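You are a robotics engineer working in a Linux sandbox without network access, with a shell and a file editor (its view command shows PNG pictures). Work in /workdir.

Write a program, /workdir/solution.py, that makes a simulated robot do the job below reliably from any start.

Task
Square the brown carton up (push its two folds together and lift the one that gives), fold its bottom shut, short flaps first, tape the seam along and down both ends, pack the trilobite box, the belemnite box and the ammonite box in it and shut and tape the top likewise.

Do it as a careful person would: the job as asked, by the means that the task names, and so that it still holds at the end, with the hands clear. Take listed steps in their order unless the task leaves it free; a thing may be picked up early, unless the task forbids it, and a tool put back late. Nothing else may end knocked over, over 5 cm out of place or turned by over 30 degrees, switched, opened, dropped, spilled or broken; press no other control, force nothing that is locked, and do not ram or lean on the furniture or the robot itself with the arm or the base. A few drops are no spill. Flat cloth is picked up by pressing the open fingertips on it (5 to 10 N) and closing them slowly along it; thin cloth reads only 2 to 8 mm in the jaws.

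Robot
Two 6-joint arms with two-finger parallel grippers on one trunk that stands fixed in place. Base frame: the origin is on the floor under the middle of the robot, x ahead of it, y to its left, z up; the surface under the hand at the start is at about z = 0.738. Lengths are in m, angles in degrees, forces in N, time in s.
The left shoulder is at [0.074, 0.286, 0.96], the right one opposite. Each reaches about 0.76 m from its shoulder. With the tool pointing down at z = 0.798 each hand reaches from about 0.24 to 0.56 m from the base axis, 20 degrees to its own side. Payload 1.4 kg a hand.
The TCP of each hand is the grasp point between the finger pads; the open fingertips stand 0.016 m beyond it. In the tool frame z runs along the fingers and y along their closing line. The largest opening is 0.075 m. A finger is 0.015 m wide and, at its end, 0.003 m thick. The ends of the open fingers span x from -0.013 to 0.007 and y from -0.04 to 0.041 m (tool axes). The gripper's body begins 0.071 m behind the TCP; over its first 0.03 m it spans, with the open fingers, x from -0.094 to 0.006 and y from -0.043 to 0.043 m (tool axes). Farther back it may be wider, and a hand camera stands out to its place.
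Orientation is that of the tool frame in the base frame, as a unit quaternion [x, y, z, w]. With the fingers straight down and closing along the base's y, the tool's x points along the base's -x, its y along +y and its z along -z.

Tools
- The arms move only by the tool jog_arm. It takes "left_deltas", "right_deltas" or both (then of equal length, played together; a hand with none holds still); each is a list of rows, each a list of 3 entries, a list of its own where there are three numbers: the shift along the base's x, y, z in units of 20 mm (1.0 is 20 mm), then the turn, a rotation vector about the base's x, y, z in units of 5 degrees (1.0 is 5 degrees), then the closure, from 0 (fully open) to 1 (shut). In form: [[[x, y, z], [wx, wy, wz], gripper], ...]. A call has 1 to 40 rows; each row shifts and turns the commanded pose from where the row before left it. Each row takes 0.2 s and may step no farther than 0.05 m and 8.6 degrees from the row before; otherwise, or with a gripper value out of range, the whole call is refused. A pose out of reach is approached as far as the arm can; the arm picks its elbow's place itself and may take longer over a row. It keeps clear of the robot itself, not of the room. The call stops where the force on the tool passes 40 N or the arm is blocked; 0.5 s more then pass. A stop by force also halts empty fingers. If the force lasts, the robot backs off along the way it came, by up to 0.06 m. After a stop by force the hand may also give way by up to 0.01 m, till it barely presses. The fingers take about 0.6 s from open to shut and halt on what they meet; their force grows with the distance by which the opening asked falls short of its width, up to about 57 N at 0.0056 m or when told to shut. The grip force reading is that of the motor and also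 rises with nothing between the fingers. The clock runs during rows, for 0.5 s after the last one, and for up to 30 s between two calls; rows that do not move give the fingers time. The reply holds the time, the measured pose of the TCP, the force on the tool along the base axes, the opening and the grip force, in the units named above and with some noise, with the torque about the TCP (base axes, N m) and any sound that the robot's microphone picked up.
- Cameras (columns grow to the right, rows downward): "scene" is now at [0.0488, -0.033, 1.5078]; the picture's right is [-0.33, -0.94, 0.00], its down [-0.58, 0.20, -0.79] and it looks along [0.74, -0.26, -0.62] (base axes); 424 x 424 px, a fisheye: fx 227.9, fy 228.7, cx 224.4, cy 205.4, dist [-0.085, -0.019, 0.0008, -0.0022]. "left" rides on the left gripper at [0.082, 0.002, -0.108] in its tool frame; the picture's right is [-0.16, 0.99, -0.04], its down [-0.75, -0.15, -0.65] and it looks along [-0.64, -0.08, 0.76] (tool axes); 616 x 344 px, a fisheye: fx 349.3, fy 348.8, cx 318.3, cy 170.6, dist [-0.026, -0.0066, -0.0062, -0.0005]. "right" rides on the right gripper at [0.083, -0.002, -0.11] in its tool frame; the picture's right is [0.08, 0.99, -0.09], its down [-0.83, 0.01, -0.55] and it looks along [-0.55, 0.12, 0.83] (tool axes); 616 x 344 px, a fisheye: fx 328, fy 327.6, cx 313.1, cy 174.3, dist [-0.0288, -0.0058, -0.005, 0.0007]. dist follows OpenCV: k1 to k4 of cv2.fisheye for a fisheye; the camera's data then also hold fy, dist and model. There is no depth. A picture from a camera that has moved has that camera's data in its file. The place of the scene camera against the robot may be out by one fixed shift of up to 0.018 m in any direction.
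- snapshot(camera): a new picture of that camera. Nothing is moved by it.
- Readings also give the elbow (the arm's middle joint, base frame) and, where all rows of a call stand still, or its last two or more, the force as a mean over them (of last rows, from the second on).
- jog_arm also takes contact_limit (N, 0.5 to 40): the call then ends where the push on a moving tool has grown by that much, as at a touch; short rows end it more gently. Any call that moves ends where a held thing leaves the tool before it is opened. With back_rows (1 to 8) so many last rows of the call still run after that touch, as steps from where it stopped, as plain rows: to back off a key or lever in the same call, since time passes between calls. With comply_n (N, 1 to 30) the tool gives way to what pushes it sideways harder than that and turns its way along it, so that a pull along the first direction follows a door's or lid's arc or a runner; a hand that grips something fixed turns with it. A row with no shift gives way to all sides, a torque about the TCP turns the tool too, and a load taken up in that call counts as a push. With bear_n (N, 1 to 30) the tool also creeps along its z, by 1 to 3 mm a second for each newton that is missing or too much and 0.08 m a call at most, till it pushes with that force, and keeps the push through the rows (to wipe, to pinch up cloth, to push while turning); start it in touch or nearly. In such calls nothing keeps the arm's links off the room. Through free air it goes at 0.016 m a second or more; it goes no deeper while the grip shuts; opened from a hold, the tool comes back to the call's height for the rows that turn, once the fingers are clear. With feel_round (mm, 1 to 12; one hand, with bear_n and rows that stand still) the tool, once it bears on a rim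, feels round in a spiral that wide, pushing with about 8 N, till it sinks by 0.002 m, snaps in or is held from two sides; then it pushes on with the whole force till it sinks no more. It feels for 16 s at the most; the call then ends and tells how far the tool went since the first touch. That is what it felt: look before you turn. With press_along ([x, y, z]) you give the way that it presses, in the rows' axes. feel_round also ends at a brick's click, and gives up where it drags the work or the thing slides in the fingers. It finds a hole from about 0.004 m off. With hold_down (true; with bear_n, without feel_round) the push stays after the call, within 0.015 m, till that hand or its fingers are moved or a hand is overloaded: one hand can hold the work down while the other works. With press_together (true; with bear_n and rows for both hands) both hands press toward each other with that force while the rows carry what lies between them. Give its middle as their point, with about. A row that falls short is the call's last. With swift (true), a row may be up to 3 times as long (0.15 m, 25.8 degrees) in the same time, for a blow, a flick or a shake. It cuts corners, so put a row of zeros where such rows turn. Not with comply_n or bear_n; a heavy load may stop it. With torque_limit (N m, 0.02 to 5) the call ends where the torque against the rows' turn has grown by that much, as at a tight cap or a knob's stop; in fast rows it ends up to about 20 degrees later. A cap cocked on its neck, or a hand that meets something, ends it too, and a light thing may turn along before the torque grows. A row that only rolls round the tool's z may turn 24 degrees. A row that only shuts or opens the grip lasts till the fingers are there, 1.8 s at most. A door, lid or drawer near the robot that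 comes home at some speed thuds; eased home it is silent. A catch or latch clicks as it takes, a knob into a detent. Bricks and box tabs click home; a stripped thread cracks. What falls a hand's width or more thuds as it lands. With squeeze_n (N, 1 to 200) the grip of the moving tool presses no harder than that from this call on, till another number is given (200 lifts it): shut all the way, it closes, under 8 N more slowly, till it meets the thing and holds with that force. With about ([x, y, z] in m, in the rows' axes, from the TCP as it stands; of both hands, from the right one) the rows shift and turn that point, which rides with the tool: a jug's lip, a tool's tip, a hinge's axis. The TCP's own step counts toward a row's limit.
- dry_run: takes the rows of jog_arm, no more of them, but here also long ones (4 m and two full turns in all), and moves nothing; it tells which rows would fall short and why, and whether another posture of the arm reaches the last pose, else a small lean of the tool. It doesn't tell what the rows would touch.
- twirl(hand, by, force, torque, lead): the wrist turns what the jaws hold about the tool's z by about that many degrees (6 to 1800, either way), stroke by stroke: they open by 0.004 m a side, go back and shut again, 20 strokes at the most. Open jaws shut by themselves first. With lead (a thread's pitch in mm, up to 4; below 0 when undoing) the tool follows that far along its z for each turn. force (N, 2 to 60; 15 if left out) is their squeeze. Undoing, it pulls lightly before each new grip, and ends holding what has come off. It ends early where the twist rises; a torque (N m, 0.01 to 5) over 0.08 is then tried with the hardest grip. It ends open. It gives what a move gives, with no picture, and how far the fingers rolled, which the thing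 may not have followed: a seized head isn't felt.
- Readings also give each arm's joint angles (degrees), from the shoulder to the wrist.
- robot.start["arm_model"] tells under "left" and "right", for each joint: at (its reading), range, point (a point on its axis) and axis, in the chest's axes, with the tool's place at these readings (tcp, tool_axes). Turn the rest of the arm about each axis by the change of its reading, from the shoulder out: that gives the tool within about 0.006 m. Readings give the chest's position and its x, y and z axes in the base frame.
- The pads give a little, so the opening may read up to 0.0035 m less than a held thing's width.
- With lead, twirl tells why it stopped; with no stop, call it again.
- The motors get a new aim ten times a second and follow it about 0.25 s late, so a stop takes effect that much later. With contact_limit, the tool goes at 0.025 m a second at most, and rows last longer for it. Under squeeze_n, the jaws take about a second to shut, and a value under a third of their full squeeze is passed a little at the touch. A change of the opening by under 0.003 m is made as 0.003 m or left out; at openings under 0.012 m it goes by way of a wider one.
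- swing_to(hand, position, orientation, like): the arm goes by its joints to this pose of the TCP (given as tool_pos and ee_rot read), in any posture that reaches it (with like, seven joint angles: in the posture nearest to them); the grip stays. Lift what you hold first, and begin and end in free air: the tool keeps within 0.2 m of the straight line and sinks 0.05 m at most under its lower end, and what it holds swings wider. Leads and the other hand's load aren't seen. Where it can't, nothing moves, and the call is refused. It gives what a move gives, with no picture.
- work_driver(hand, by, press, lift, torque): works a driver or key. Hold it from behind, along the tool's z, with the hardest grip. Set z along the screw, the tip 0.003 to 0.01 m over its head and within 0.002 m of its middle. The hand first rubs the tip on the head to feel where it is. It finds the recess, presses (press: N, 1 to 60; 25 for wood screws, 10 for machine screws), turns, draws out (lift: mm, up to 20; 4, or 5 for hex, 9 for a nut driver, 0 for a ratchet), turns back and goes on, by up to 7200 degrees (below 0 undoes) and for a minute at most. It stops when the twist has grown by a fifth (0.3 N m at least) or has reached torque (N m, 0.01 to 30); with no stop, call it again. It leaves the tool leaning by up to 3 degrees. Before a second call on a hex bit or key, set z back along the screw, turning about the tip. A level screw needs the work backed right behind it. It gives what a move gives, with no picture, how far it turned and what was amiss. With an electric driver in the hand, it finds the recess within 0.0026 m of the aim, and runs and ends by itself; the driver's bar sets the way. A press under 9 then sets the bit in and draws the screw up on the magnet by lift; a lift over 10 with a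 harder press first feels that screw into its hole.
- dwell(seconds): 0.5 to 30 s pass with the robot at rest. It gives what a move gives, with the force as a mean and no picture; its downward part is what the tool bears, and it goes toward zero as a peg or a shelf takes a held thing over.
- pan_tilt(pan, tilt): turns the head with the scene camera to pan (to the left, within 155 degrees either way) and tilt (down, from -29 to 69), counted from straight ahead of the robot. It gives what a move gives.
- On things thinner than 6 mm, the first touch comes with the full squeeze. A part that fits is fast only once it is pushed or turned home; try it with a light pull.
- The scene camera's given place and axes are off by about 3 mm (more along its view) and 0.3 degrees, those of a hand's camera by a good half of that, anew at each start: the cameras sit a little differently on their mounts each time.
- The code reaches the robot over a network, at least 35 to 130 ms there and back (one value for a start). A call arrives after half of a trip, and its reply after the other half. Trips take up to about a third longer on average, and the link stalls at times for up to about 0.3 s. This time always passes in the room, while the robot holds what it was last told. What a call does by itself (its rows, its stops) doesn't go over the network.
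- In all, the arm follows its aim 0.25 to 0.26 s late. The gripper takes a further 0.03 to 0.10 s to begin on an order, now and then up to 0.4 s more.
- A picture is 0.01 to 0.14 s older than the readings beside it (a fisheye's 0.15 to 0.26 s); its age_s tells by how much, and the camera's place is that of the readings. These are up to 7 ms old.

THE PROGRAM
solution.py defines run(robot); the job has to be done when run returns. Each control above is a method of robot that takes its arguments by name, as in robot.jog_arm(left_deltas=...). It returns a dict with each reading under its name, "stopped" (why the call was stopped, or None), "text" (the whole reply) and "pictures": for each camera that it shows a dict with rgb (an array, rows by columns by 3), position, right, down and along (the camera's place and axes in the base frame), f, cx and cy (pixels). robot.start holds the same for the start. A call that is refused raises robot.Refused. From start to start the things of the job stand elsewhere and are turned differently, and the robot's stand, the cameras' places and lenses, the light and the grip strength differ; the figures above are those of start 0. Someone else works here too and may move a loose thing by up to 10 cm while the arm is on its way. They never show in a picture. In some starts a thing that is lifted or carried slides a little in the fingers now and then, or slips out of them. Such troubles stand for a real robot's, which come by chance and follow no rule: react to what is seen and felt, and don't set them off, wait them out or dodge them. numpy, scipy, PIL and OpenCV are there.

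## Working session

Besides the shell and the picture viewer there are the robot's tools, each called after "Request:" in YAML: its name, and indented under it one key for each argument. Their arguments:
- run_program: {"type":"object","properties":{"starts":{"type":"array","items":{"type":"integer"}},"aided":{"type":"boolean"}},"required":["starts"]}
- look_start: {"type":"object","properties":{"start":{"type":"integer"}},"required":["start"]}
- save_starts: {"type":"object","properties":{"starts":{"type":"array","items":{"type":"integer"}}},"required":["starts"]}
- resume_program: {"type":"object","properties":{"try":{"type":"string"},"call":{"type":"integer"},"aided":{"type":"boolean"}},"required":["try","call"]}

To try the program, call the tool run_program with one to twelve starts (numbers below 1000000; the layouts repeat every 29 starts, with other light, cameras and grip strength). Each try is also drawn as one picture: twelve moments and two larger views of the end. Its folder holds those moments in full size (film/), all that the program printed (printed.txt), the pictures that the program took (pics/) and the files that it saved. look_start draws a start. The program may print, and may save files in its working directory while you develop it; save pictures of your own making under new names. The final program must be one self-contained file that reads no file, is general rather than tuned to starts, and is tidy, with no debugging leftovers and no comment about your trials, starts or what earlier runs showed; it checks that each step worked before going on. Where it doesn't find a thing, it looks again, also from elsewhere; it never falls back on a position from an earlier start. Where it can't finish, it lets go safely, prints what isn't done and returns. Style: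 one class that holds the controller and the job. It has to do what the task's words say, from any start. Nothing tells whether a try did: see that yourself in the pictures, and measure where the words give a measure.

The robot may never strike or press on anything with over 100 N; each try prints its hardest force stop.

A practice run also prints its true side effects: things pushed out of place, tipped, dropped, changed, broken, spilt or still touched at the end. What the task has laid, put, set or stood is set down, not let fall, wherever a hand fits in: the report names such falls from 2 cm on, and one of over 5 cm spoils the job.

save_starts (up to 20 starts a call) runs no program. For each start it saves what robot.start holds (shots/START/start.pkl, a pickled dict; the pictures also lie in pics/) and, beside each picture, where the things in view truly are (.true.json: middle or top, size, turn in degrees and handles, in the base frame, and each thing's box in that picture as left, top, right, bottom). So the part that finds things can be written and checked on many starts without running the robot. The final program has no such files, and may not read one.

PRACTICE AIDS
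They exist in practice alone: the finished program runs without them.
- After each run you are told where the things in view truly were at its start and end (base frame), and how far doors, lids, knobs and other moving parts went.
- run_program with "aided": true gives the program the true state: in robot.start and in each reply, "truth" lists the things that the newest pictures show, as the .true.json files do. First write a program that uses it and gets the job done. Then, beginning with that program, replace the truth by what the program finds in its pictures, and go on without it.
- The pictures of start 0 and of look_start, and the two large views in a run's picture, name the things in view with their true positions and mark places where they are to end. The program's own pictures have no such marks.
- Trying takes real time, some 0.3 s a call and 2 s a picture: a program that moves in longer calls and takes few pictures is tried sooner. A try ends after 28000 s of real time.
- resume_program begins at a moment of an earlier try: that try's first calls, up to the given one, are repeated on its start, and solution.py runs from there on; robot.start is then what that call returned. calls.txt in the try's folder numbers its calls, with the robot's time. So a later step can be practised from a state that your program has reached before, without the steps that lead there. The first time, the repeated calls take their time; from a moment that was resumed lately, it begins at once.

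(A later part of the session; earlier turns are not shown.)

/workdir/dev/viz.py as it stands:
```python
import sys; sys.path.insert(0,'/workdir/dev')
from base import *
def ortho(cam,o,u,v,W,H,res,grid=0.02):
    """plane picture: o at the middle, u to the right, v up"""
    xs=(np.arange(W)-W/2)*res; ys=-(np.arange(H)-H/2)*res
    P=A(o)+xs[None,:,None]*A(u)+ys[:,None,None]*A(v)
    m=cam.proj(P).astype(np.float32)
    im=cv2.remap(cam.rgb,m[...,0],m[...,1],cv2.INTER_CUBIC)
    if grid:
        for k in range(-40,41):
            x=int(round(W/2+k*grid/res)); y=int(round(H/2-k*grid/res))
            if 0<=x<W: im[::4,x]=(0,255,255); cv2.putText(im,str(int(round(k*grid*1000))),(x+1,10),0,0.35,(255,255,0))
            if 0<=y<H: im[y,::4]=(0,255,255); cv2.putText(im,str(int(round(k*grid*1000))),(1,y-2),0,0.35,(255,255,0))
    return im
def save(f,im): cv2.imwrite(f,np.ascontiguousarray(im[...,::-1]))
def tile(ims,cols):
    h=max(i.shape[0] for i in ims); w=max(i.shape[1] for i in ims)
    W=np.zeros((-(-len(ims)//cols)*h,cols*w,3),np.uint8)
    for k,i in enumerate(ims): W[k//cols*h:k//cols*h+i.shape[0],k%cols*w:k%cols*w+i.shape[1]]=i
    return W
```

View /tmp/a.png

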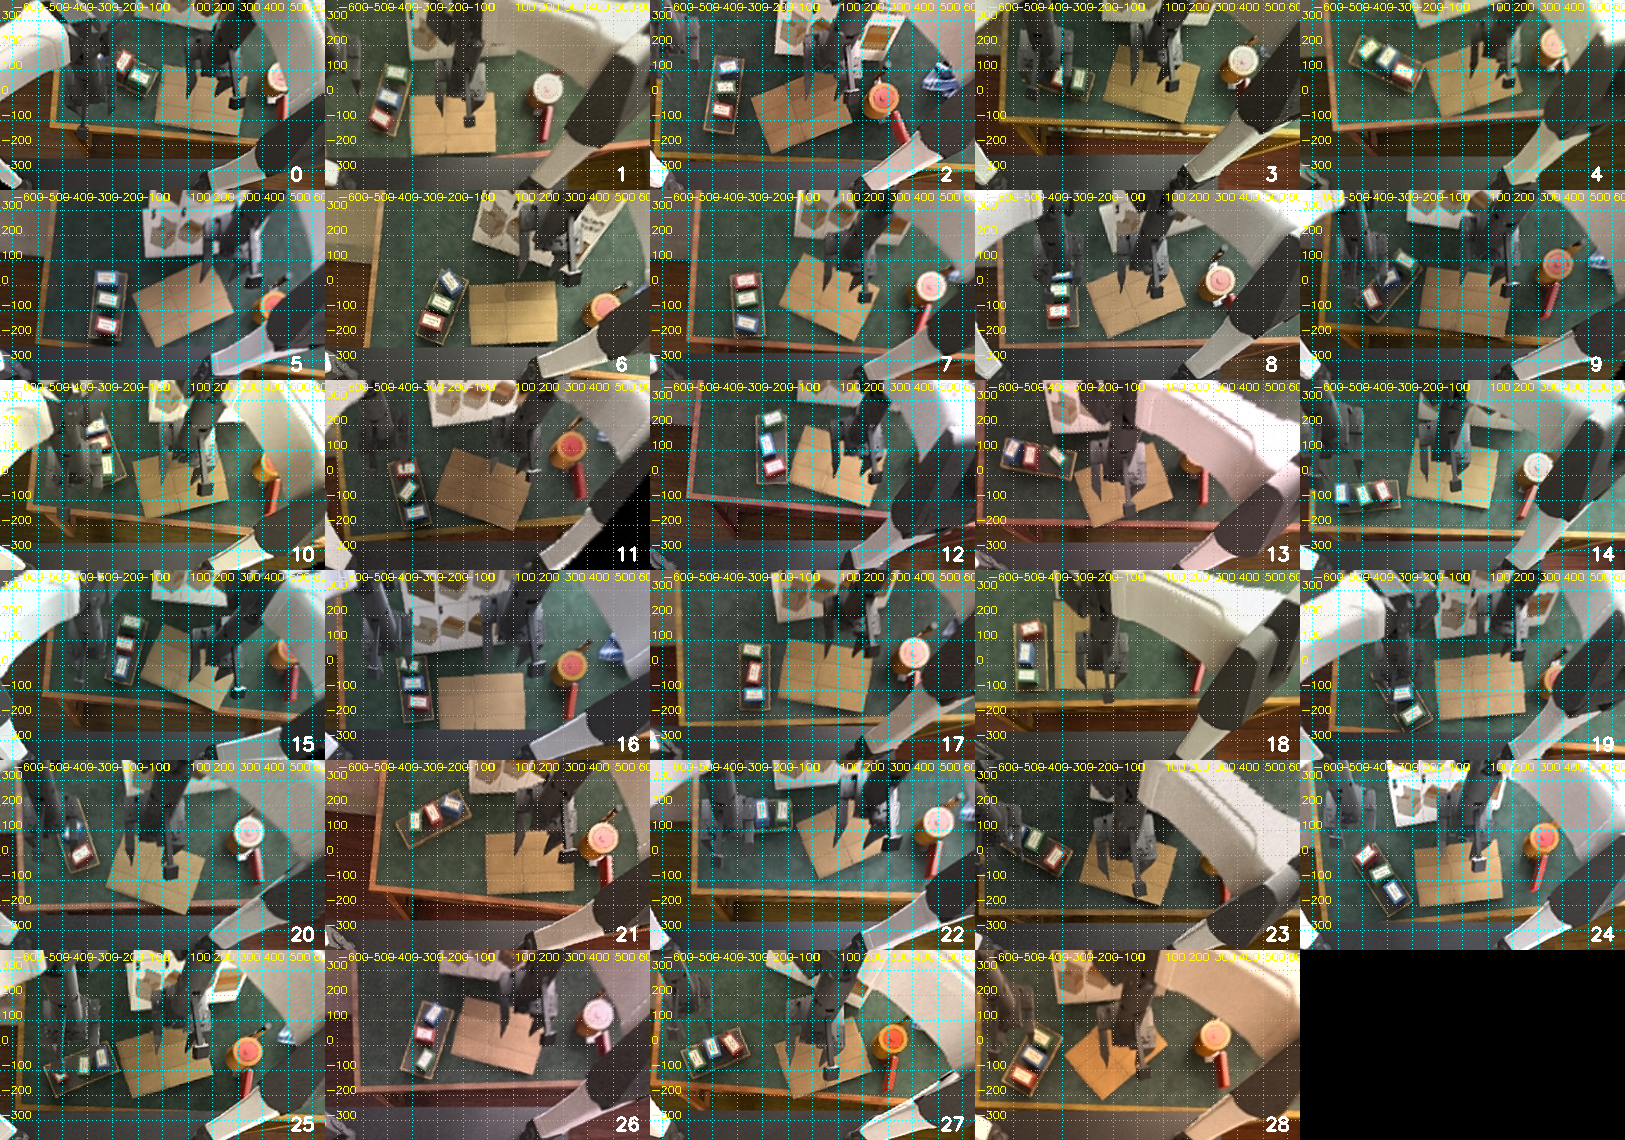

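```bash
cd /workdir && ls && cat dev/base.py
```

```text
dev
pics
runs
shots
solution.py
start0
import numpy as np, json, time, pickle, os
import cv2
from scipy.spatial.transform import Rotation as Rot
A=np.array
def E(ax,a): return Rot.from_euler(ax,a,degrees=True)
DOWN=Rot.from_quat([0,1,0,0])
def unit(v):
    v=np.asarray(v,float); return v/np.linalg.norm(v)
def frame(z,x=None,y=None):
    z=unit(z)
    if x is not None:
        x=unit(A(x,float)-np.dot(x,z)*z); y=np.cross(z,x)
    else:
        y=unit(A(y,float)-np.dot(y,z)*z); x=np.cross(y,z)
    return Rot.from_matrix(np.column_stack([x,y,z]))
class Cam:
    def __init__(s,d):
        s.p=A(d['position'],float); s.R=Rot.from_matrix(np.column_stack([d['right'],d['down'],d['along']])).as_matrix()
        s.f=A([d['f'],d['fy']]); s.c=A([d['cx'],d['cy']]); s.k=A(d['dist']); s.rgb=d.get('rgb')
    def proj(s,P):
        q=(np.asarray(P,float)-s.p)@s.R
        r=np.hypot(q[...,0],q[...,1])+1e-12; t=np.arctan2(r,q[...,2]); t2=t*t
        d=t*(1+t2*(s.k[0]+t2*(s.k[1]+t2*(s.k[2]+t2*s.k[3]))))
        return q[...,:2]*(d/r)[...,None]*s.f+s.c
    def ray(s,uv):
        m=(np.asarray(uv,float)-s.c)/s.f; d=np.linalg.norm(m,axis=-1)+1e-12; t=d.copy()
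        for _ in range(12):
            t2=t*t; t=np.minimum(d/(1+t2*(s.k[0]+t2*(s.k[1]+t2*(s.k[2]+t2*s.k[3])))),1.4)
        v=np.concatenate([m*(np.sin(t)/d)[...,None],np.cos(t)[...,None]],-1)
        return v@s.R.T
    def onz(s,uv,z):
        r=s.ray(uv); return s.p+r*((z-s.p[2])/r[...,2])[...,None]
class Arm:
    IDX=[0,1,3,4,5,6]
    def __init__(s,m,chest=(0,0,0.96)):
        I=s.IDX
        s.at=A(m['at'])[I]; s.rng=A(m['range'])[I]; s.pt=A(m['point'])[I]+chest; s.ax=A([unit(m['axis'][i]) for i in I])
        s.tcp=A(m['tcp'])+chest; s.R0=Rot.from_matrix(A(m['tool_axes']).T).as_matrix()
    def fk(s,q,full=False):
        R=np.eye(3); t=np.zeros(3); P=[];X=[]
        for i in range(6):
            P.append(R@s.pt[i]+t); X.append(R@s.ax[i])
            Ri=cv2.Rodrigues(s.ax[i]*np.radians(q[i]-s.at[i]))[0]
            t=t+R@(s.pt[i]-Ri@s.pt[i]); R=R@Ri
        p=R@s.tcp+t
        return (p,R@s.R0,A(P),A(X)) if full else (p,R@s.R0)
    def ik(s,p,R,q0=None,it=40):
        q=A(s.at if q0 is None else q0,float); R=R.as_matrix()
        for _ in range(it):
            pc,Rc,P,X=s.fk(q,True)
            e=np.r_[p-pc,0.2*cv2.Rodrigues(R@Rc.T)[0].ravel()]
            if np.linalg.norm(e)<1e-4: break
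            J=np.vstack([np.cross(X,pc-P).T,0.2*X.T])
            dq=np.degrees(np.linalg.solve(J.T@J+1e-4*np.eye(6),J.T@e))
            q=np.clip(q+dq*min(1,25/np.abs(dq).max()),s.rng[:,0],s.rng[:,1])
        return q,np.linalg.norm(e)
def r3(v,n=3): return np.round(np.asarray(v,float),n).tolist()
class Dev:
    def __init__(s,robot,state=None):
        s.robot=robot; s.last=robot.start; s.truth={}; s.n=0
        s.logf=open('log.txt','w'); s.rec=[]
        s.cmd={h:s.pose(h) for h in ('left','right')}
        s.g={h:float(np.clip(1-s.last[h+'_grip_width']/0.075,0,1)) for h in ('left','right')}
        if state: s.__dict__.update(state)
        s.note(robot.start,False)
    def state(s): return dict(cmd=s.cmd,g=s.g,n=s.n,truth=s.truth)
    def log(s,*a): print(*a,file=s.logf,flush=True)
    def note(s,r,count=True):
        s.n+=count
        if 'left_tool_pos' in r: s.last=r
        for t in r.get('truth') or []: s.truth[t['name']]=t
        return r
    def pose(s,h): return A(s.last[h+'_tool_pos']),Rot.from_quat(s.last[h+'_ee_rot'])
    def q(s,h): return A(s.last[h+'_joint angles'])[Arm.IDX]
    def rep(s,h):
        p,R=s.pose(h); c,C=s.cmd[h]; r=s.last
        return f"{h[0]} p{r3(p)} e{r3((p-c)*1000,0)} r{r3((R*C.inv()).as_rotvec(degrees=True),0)} F{r3(r[h+'_ft_force'],0)} w{r[h+'_grip_width']} q{r3(s.q(h),0)}".replace('.0,',',').replace('.0]',']').replace(', ',',')
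    def path(s,paths,g=None,**kw):
        """paths: hand -> list of (p,R) one per row"""
        n=max(len(v) for v in paths.values())
        if g: s.g.update(g)
        for i0 in range(0,n,40):
            a={}
            for h,P in paths.items():
                P=(list(P)+[P[-1]]*n)[i0:min(n,i0+40)]
                p0,R0=s.cmd[h]; rows=[]
                for p,R in P:
                    rows.append([((A(p)-p0)/0.02).tolist(),((R*R0.inv()).as_rotvec(degrees=True)/5).tolist(),s.g[h]]); p0,R0=A(p,float),R
                a[h+'_deltas']=rows; s.cmd[h]=(p0,R0)
            r=s.note(s.robot.jog_arm(**a,**kw))
            extra={k:v for k,v in r.items() if not k.startswith(('left_','right_','chest','head','left joints','right joints')) and k not in('t','text','truth','pictures') and v}
            s.log(s.n,f"t{r['t']}",' | '.join(s.rep(h) for h in paths),('STOP '+r['stopped'][10:90] if r['stopped'] else ' '.join(k[:14]+':'+str(v)[:70] for k,v in extra.items() if 'so far' not in k)))
            if r['stopped'] or any('out of reach' in k for k in r):
                for h in paths: s.cmd[h]=s.pose(h)
                return r
        return r
    def line(s,a,b,n):
        w=(b[1]*a[1].inv()).as_rotvec()
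        return [(a[0]+(A(b[0])-a[0])*i/n,Rot.from_rotvec(w*i/n)*a[1]) for i in range(1,n+1)]
    def go2(s,T,v=0.03,w=7,g=None,**kw):
        T={h:(A(t[0],float) if t[0] is not None else s.cmd[h][0],t[1] if t[1] is not None else s.cmd[h][1]) for h,t in T.items()}
        n=max(int(max(1,np.ceil(np.linalg.norm(t[0]-s.cmd[h][0])/v),np.ceil(np.degrees((t[1]*s.cmd[h][1].inv()).magnitude())/w))) for h,t in T.items())
        return s.path({h:s.line(s.cmd[h],t,n) for h,t in T.items()},g,**kw)
    def go(s,h,p=None,R=None,g=None,**kw): return s.go2({h:(p,R)},g=None if g is None else {h:g},**kw)
    def by(s,h,d,**kw): return s.go(h,s.cmd[h][0]+A(d),**kw)
    def grip(s,h,g,**kw): return s.go(h,g=g,**kw)
    def snap(s,c,tag=''):
        r=s.note(s.robot.snapshot(camera=c)); d=r['pictures'][c]
        s.rec.append(dict(n=s.n,cam=c,tag=tag,pic=d,truth=r.get('truth'),last={k:v for k,v in s.last.items() if k not in('pictures','text','truth')}))
        cv2.imwrite(f'v{s.n:03d}_{c}{"_"+tag if tag else ""}.png',d['rgb'][...,::-1])
        return Cam(d)
    def head(s,pan,tilt): s.note(s.robot.pan_tilt(pan=pan,tilt=tilt))
    def dwell(s,t): return s.note(s.robot.dwell(seconds=t))
    def carton(s,tag=''):
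        T={t['name']:t for t in s.rec[-1]['truth']}; c=T.get('brown carton',{})
        s.log('  #',s.n,tag,c.get('centre'),c.get('yaw'),c.get('tilt'),' '.join(''.join(w[0] for w in k.split()[2:])+'=%.0f'%t['now'] for k,t in sorted(T.items()) if 'now' in t and abs(t['now'])>0.6),*[(k,t) for k,t in T.items() if 'tape' in k and k!='red tape gun'])
    def mark(s,name):
        s.dwell(0.5); pickle.dump(s.state(),open(f'state_{s.n}.pkl','wb')); s.log('MARK',name,s.n)
    def done(s): pickle.dump(s.rec,open('rec.pkl','wb'))
    def arm(s,h):
        if not hasattr(s,'arms'):
            m=pickle.load(open('/workdir/shots/1/start.pkl','rb'))['arm_model']; s.arms={k:Arm(m[k]) for k in m}
        return s.arms[h]
    def ok(s,h,p,R,margin=5):
        a=s.arm(h); q,e=a.ik(A(p,float),R,[0,30,90,40,90,0])
        m=np.minimum(q-a.rng[:,0],a.rng[:,1]-q); m[2]-=10
        return e<1e-3 and m.min()>margin
    def look(s,h,T,view,dist,tag='',px=(313,90.),zmin=0.78):
        if not hasattr(s,'mount'): s.mount={}
        if h not in s.mount:
            c=s.snap(h,'m'); p,R=s.pose(h); s.mount[h]=(R.inv().apply(c.p-p),R.inv().apply(c.ray(px)))
        cp,cv=s.mount[h]; view=unit(view); best=None
        for roll in range(0,360,10):
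            R=Rot.from_rotvec(view*np.radians(roll))*Rot.align_vectors([view],[cv])[0]
            p=A(T)-R.apply(cp+cv*dist)
            if p[2]>zmin and s.ok(h,p,R):
                cost=(R*s.cmd[h][1].inv()).magnitude()
                if best is None or cost<best[0]: best=(cost,p,R)
        if best is None: s.log('no view',T,view); return
        s.jgo(h,best[1],best[2]); s.dwell(0.5); return s.snap(h,tag)
    def jgo(s,h,p,R,step=5,**kw):
        a=s.arm(h); q0,_=a.ik(*s.cmd[h],s.q(h)); q1,e=a.ik(A(p,float),R,[0,30,90,40,90,0])
        if e>1e-3: s.log('IK fails',h,r3(p),r3(q1,0),e)
        n=int(np.abs(q1-q0).max()/step)+1
        while True:
            P=[a.fk(q0+(q1-q0)*i/n) for i in range(n+1)]; P=[(x,Rot.from_matrix(y)) for x,y in P]; P[0]=s.cmd[h]
            if all(np.linalg.norm(u[0]-v[0])<0.045 and (u[1]*v[1].inv()).magnitude()<0.14 for u,v in zip(P,P[1:])) or n>200: break
            n+=2
        return s.path({h:P[1:]},**kw)

    def see(s,tag='',cam='scene'): c=s.snap(cam,str(tag)); s.carton(tag); return c
    def tipof(s,h): p,R=s.pose(h); return p+R.apply(TIP)
TIP=A([-0.003,0,0.016]); Z=A([0,0,1.])
def tip(p,R): return (A(p)-R.apply(TIP),R)
def resume(robot,run,n):
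    import glob
    return Dev(robot,pickle.load(open(glob.glob(f'/workdir/runs/{run:03d}_*/state_{n}.pkl')[0],'rb')))
```

View /workdir/start0/pics/000_scene.png

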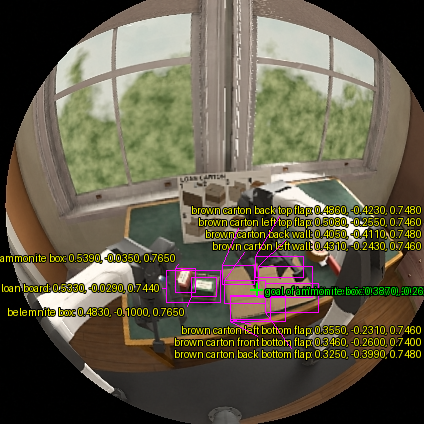

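```bash
cd /workdir && cat shots/4/pics/*scene.true.json | python3 -c "
import json,sys
for t in json.load(sys.stdin): print({k:v for k,v in t.items() if k!='box'})"; ls runs | tail -20; cat dev/mk.sh dev/lg dev/last.sh; cat dev/show.py; ls runs/012_start4
```

```text
003_start1
004_start1
005_start1
006_start1
007_start1
008_start1
009_start1
010_start1
011_start27
012_start4
013_start4
014_start17
014_start5
014_start6
#!/bin/bash
# mk.sh : experiment body on stdin -> solution.py
cd /workdir; (cat dev/base.py; cat) > solution.py; python3 -c "import ast;ast.parse(open('solution.py').read())"
#!/bin/bash
cd $(/workdir/dev/last.sh); sed -E 's/ w[0-9.]+ q\[[^]]*\]//g; s/ r\[[^]]*\]//g' log.txt | cut -c1-${1:-200}; tail -n 4 printed.txt | cut -c1-300
#!/bin/bash
cd /workdir/runs; echo /workdir/runs/$(ls -d [0-9]* | sort -n | tail -${1:-1} | head -1)
#!/usr/bin/env python3
"""show.py [x0 y0 w h scale cols] : tile the scene pictures of the last run -> /tmp/a.png"""
import glob,sys,subprocess; sys.path.insert(0,'/workdir/dev')
from viz import *
D=subprocess.check_output('/workdir/dev/last.sh').decode().strip()
a=sys.argv[1:]; x,y,w,h=[int(v) for v in a[:4]] if a else (110,160,200,150); k=float(a[4]) if len(a)>4 else 1.5; cols=int(a[5]) if len(a)>5 else 5
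ims=[]
for f in sorted(glob.glob(D+'/v*scene*'))[int(a[6]) if len(a)>6 else 0:][:20]:
    im=cv2.resize(cv2.imread(f)[y:y+h,x:x+w,::-1],None,fx=k,fy=k,interpolation=cv2.INTER_CUBIC)
    cv2.putText(im,f.split('/')[-1][1:-4].replace('_scene',''),(2,12),0,0.45,(255,255,0)); ims.append(im)
save('/tmp/a.png',tile(ims,cols))
calls.txt
film
film.png
log.txt
pics
printed.txt
rec.pkl
solution.py
state_17.pkl
state_7.pkl
v002_scene.png
v005_scene.png
v006_right.png
v009_scene.png
v010_right.png
v012_scene.png
v013_right.png
v015_scene.png
v016_right.pngTraceback (most recent call last):
  File "<string>", line 3, in <module>
    for t in json.load(sys.stdin): print({k:v for k,v in t.items() if k!='box'})
                                                         ^^^^^^^
AttributeError: 'str' object has no attribute 'items'
```

```bash
cd /workdir && cat dev/ident.py; cat dev/viz.py; cat dev/mont.py; ls dev
```

```text
import sys; sys.path.insert(0,'/workdir/dev')
from base import *
from scipy.optimize import least_squares
np.set_printoptions(precision=2,suppress=True,linewidth=150)
def grav(a,q):
    p,R,P,X=a.fk(q,True)
    ms=[(1,1.3,(P[1]+P[2])/2),(2,1.0,(P[2]+P[3])/2),(3,0.45,P[4]),(4,0.35,P[5]),(5,0.75,p+R@[-0.04,0,-0.09])]
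    return A([sum(X[j]@np.cross(c-P[j],[0,0,-9.81*m]) for k,m,c in ms if k>=j) for j in range(6)])
if __name__=='__main__':
  for st in (5,6,17):
    m,chest,data=pickle.load(open(f'runs/014_start{st}/data.pkl','rb'))
    for h in ('left','right'):
        a=Arm(m[h],chest); D=[e for e in data if e['h']==h]
        Q=A([e['b']['q'] for e in D]); Qa=A([e['a']['q'] for e in D])
        fe=A([a.fk(q)[0]-e['b']['pose'][0] for q,e in zip(Q,D)])
        Qc=A([a.ik(*e['cmd'],q)[0] for q,e in zip(Q,D)])
        G=A([grav(a,q) for q in Q])
        print(st,h,'fk err mm',fe.mean(0)*1e3,fe.std(0)*1e3,'creep',np.abs(Q-Qa).mean(0))
        dq=np.diff(Qc,axis=0); er=(Q-Qc)[1:]; out=[]
        for j in range(6):
            k=np.abs(dq[:,j])>2.5
            M=np.column_stack([np.sign(dq[k,j]),np.ones(k.sum()),G[1:][k,j]]); c=np.linalg.lstsq(M,er[k,j],rcond=1e-3)[0]; out.append([*c,(er[k,j]-M@c).std()])
        o=A(out).T; print('  lag',o[0],'const',o[1],'\n  grav',o[2],'res',o[3])
        B=A([e['b']['box']['centre'] for e in D]); Ms=[];Y=[]
        for q,e,g,b in zip(Q,D,G,B):
            p,R,P,X=a.fk(q,True); J=np.cross(X,b-P).T*np.pi/180
            Ms.append(np.hstack([R*1e-3,J,(J*g)[:,1:5],np.eye(3)*1e-3])); Y.append(b-e['b']['pose'][0])
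        M=np.vstack(Ms)*1e3; Y=np.concatenate(Y)*1e3
        for name,cols in [('tool',range(3)),('+off',range(8)),('+flex',[*range(8),9,10,11,12]),('+base',[*range(8),*range(9,16)])]:
            cols=list(cols); c=np.linalg.lstsq(M[:,cols],Y,rcond=None)[0]; print('  ',name,(Y-M[:,cols]@c).reshape(-1,3).std(0),c)
import sys; sys.path.insert(0,'/workdir/dev')
from base import *
def ortho(cam,o,u,v,W,H,res,grid=0.02):
    """plane picture: o at the middle, u to the right, v up"""
    xs=(np.arange(W)-W/2)*res; ys=-(np.arange(H)-H/2)*res
    P=A(o)+xs[None,:,None]*A(u)+ys[:,None,None]*A(v)
    m=cam.proj(P).astype(np.float32)
    im=cv2.remap(cam.rgb,m[...,0],m[...,1],cv2.INTER_CUBIC)
    if grid:
        for k in range(-40,41):
            x=int(round(W/2+k*grid/res)); y=int(round(H/2-k*grid/res))
            if 0<=x<W: im[::4,x]=(0,255,255); cv2.putText(im,str(int(round(k*grid*1000))),(x+1,10),0,0.35,(255,255,0))
            if 0<=y<H: im[y,::4]=(0,255,255); cv2.putText(im,str(int(round(k*grid*1000))),(1,y-2),0,0.35,(255,255,0))
    return im
def save(f,im): cv2.imwrite(f,np.ascontiguousarray(im[...,::-1]))
def tile(ims,cols):
    h=max(i.shape[0] for i in ims); w=max(i.shape[1] for i in ims)
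    W=np.zeros((-(-len(ims)//cols)*h,cols*w,3),np.uint8)
    for k,i in enumerate(ims): W[k//cols*h:k//cols*h+i.shape[0],k%cols*w:k%cols*w+i.shape[1]]=i
    return W
#!/usr/bin/env python3
"""mont.py out cols scale rot files..."""
import sys
from PIL import Image, ImageDraw
out,cols,scale,rot=sys.argv[1],int(sys.argv[2]),float(sys.argv[3]),int(sys.argv[4])
fs=sys.argv[5:]
ims=[Image.open(f).convert('RGB') for f in fs]
ims=[(i.rotate(180) if rot and 'scene' not in f else i) for i,f in zip(ims,fs)]
ims=[i.resize((int(i.width*scale),int(i.height*scale)),Image.LANCZOS) for i in ims]
w=max(i.width for i in ims);h=max(i.height for i in ims)
W=Image.new('RGB',(cols*w,-(-len(ims)//cols)*h))
for k,i in enumerate(ims):
    ImageDraw.Draw(i).text((3,3),fs[k].split('/')[-1],fill=(255,255,0))
    W.paste(i,((k%cols)*w,(k//cols)*h))
W.save(out)
base.py
ident.py
last.sh
lg
mk.sh
mont.py
show.py
viz.py
```

```bash
cd /workdir && cat shots/4/pics/*scene.true.json | python3 -c "
import json,sys
d=json.load(sys.stdin)
for k,v in d.items():
    if isinstance(v,list) and v and isinstance(v[0],dict):
        for t in v: print({k:v for k,v in t.items() if k!='box'})
    else: print(k,str(v)[:1500])"; sed -n '/^def run/,$p' runs/013_start4/solution.py; cat runs/013_start4/log.txt | cut -c1-200
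```

```text
time_s 0.0
{'name': 'brown carton', 'centre': [0.479, -0.183, 0.732], 'size': [0.2, 0.091, 0.004], 'yaw': -72.0, 'tilt': 0, 'foot_top_z': [0.73, 0.734]}
{'name': 'trilobite box', 'centre': [0.557, 0.085, 0.755], 'size': [0.085, 0.053, 0.035], 'yaw': -36.0, 'tilt': 0, 'foot_top_z': [0.738, 0.772]}
{'name': 'brown carton inside', 'top': [0.442, -0.195, 0.804], 'size': [0.188, 0.128], 'yaw': -72.0}
{'name': 'belemnite box', 'centre': [0.585, 0.156, 0.755], 'size': [0.085, 0.053, 0.035], 'yaw': 132.0, 'tilt': 0, 'foot_top_z': [0.738, 0.772]}
{'name': 'ammonite box', 'centre': [0.5, 0.021, 0.755], 'size': [0.085, 0.053, 0.035], 'yaw': -113.0, 'tilt': 0, 'foot_top_z': [0.738, 0.772]}
{'name': 'brown carton left bottom flap', 'centre': [0.396, -0.178, 0.739], 'handles': [[0.377, -0.208, 0.739]], 'moves': 'turns', 'axis': [0.31, -0.95, 0.03], 'pivot': [0.43, -0.167, 0.739], 'now': 0.0, 'shut_open': [90.0, 0.0]}
{'name': 'brown carton front bottom flap', 'centre': [0.402, -0.208, 0.732], 'handles': [[0.366, -0.186, 0.732]], 'moves': 'turns', 'axis': [-0.31, 0.95, 0.0], 'pivot': [0.436, -0.197, 0.732], 'now': 0.0, 'shut_open': [90.0, 0.0]}
{'name': 'brown carton left wall', 'centre': [0.47, -0.154, 0.739], 'moves': 'turns', 'axis': [-0.95, -0.31, 0.0], 'pivot': [0.492, -0.221, 0.739], 'now': 2.0, 'shut_open': [90.0, 0.0]}
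{'name': 'brown carton back bottom flap', 'centre': [0.445, -0.341, 0.741], 'handles': [[0.429, -0.38, 0.741]], 'moves': 'turns', 'axis': [0.31, -0.95, 0.0], 'pivot': [0.479, -0.33, 0.741], 'now': 0.0, 'shut_open': [90.0, 0.0]}
{'name': 'brown carton back wall', 'centre': [0.522, -0.316, 0.741], 'moves': 'turns', 'axis': [-0.95, -0.31, 0.0], 'pivot': [0.553, -0.411, 0.739], 'now': 178.0, 'shut_open': [90.0, 0.0]}
{'name': 'brown carton left top flap', 'centre': [0.544, -0.131, 0.739], 'handles': [[0.57, -0.122, 0.739]], 'moves': 'turns', 'axis': [-0.31, 0.95, -0.03], 'pivot': [0.51, -0.142, 0.739], 'now': 0.0, 'shut_open': [90.0, 0.0]}
{'name': 'brown carton front top flap', 'centre': [0.557, -0.158, 0.732], 'handles': [[0.583, -0.15, 0.732]], 'moves': 'turns', 'axis': [0.31, -0.95, 0.0], 'pivot': [0.523, -0.169, 0.732], 'now': 0.0, 'shut_open': [90.0, 0.0]}
{'name': 'brown carton back top flap', 'centre': [0.6, -0.291, 0.741], 'handles': [[0.626, -0.283, 0.741]], 'moves': 'turns', 'axis': [-0.31, 0.95, 0.0], 'pivot': [0.566, -0.302, 0.741], 'now': 0.0, 'shut_open': [90.0, 0.0]}
{'name': 'loan board', 'centre': [0.55, 0.093, 0.736], 'size': [0.122, 0.279, 0.011], 'yaw': -25.0, 'tilt': 0, 'foot_top_z': [0.73, 0.742]}
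{'name': 'red tape gun', 'centre': [0.569, -0.562, 0.759], 'size': [0.307, 0.125, 0.058], 'yaw': 14.0, 'tilt': 0, 'foot_top_z': [0.73, 0.788], 'handles': [[0.482, -0.602, 0.759]]}
def run(robot):
    d=resume(robot,12,7); d.see()
    T=0.7305
    C=d.truth['brown carton']; Rc=E('z',C['yaw']+90); s=Rc.apply([0,-1,0]); f=Rc.apply([1,0,0])
    d.by('right',-0.03*Z,v=0.003,contact_limit=3)
    d.by('right',0.001*Z)
    d.by('right',0.04*f,v=0.004); d.see(); d.snap('right')
    for k,z in [(0.003,0.02),(0.008,0.02),(0.012,0.02)]:
        d.by('right',k*f+z*Z,v=0.004); d.see(); d.snap('right')
    d.mark('b')
    d.done()
  # 8  [0.482, -0.186, 0.732] -72.0 0 bw=178 lw=2
9 t11.8 r p[0.372,-0.352,0.736] e[-1,-1,24] r[-0,0,-0] F[-4,0,3] w0.0 q[-10,28,157,-34,76,-114] STOP  row 4 (right hand): the force on the tool changed by as much as was asked; the 
10 t12.6 r p[0.372,-0.353,0.737] e[0,-0,-1] r[0,-0,0] F[-0,1,-0] w0.0 q[-10,28,157,-34,76,-114] 
11 t15.5 r p[0.374,-0.352,0.738] e[-36,-12,1] r[-2,3,-2] F[-2,0,4] w0.0 q[-7,27,155,-29,80,-111] STOP  row 11 (right hand): the force on the tool passed its limit at 46 N (the readin
  # 12  [0.482, -0.186, 0.732] -72.0 0 bw=178 lw=2
14 t17.6 r p[0.374,-0.351,0.753] e[-3,-0,-5] r[-0,0,0] F[0,-0,-4] w0.0 q[-7,22,155,-23,80,-111] 
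  # 15  [0.482, -0.186, 0.732] -72.0 0 bw=178 lw=2
17 t19.8 r p[0.38,-0.348,0.772] e[-5,0,-6] r[-0,0,1] F[-1,-1,-2] w0.0 q[-7,16,153,-16,80,-111] 
  # 18  [0.482, -0.186, 0.732] -72.0 0 bw=178 lw=2
20 t21.9 r p[0.391,-0.344,0.79] e[-5,1,-8] r[0,0,1] F[-1,-0,-3] w0.0 q[-6,13,150,-9,80,-110] 
  # 21  [0.482, -0.186, 0.732] -72.0 0 bw=178 lw=2
MARK b 23
```

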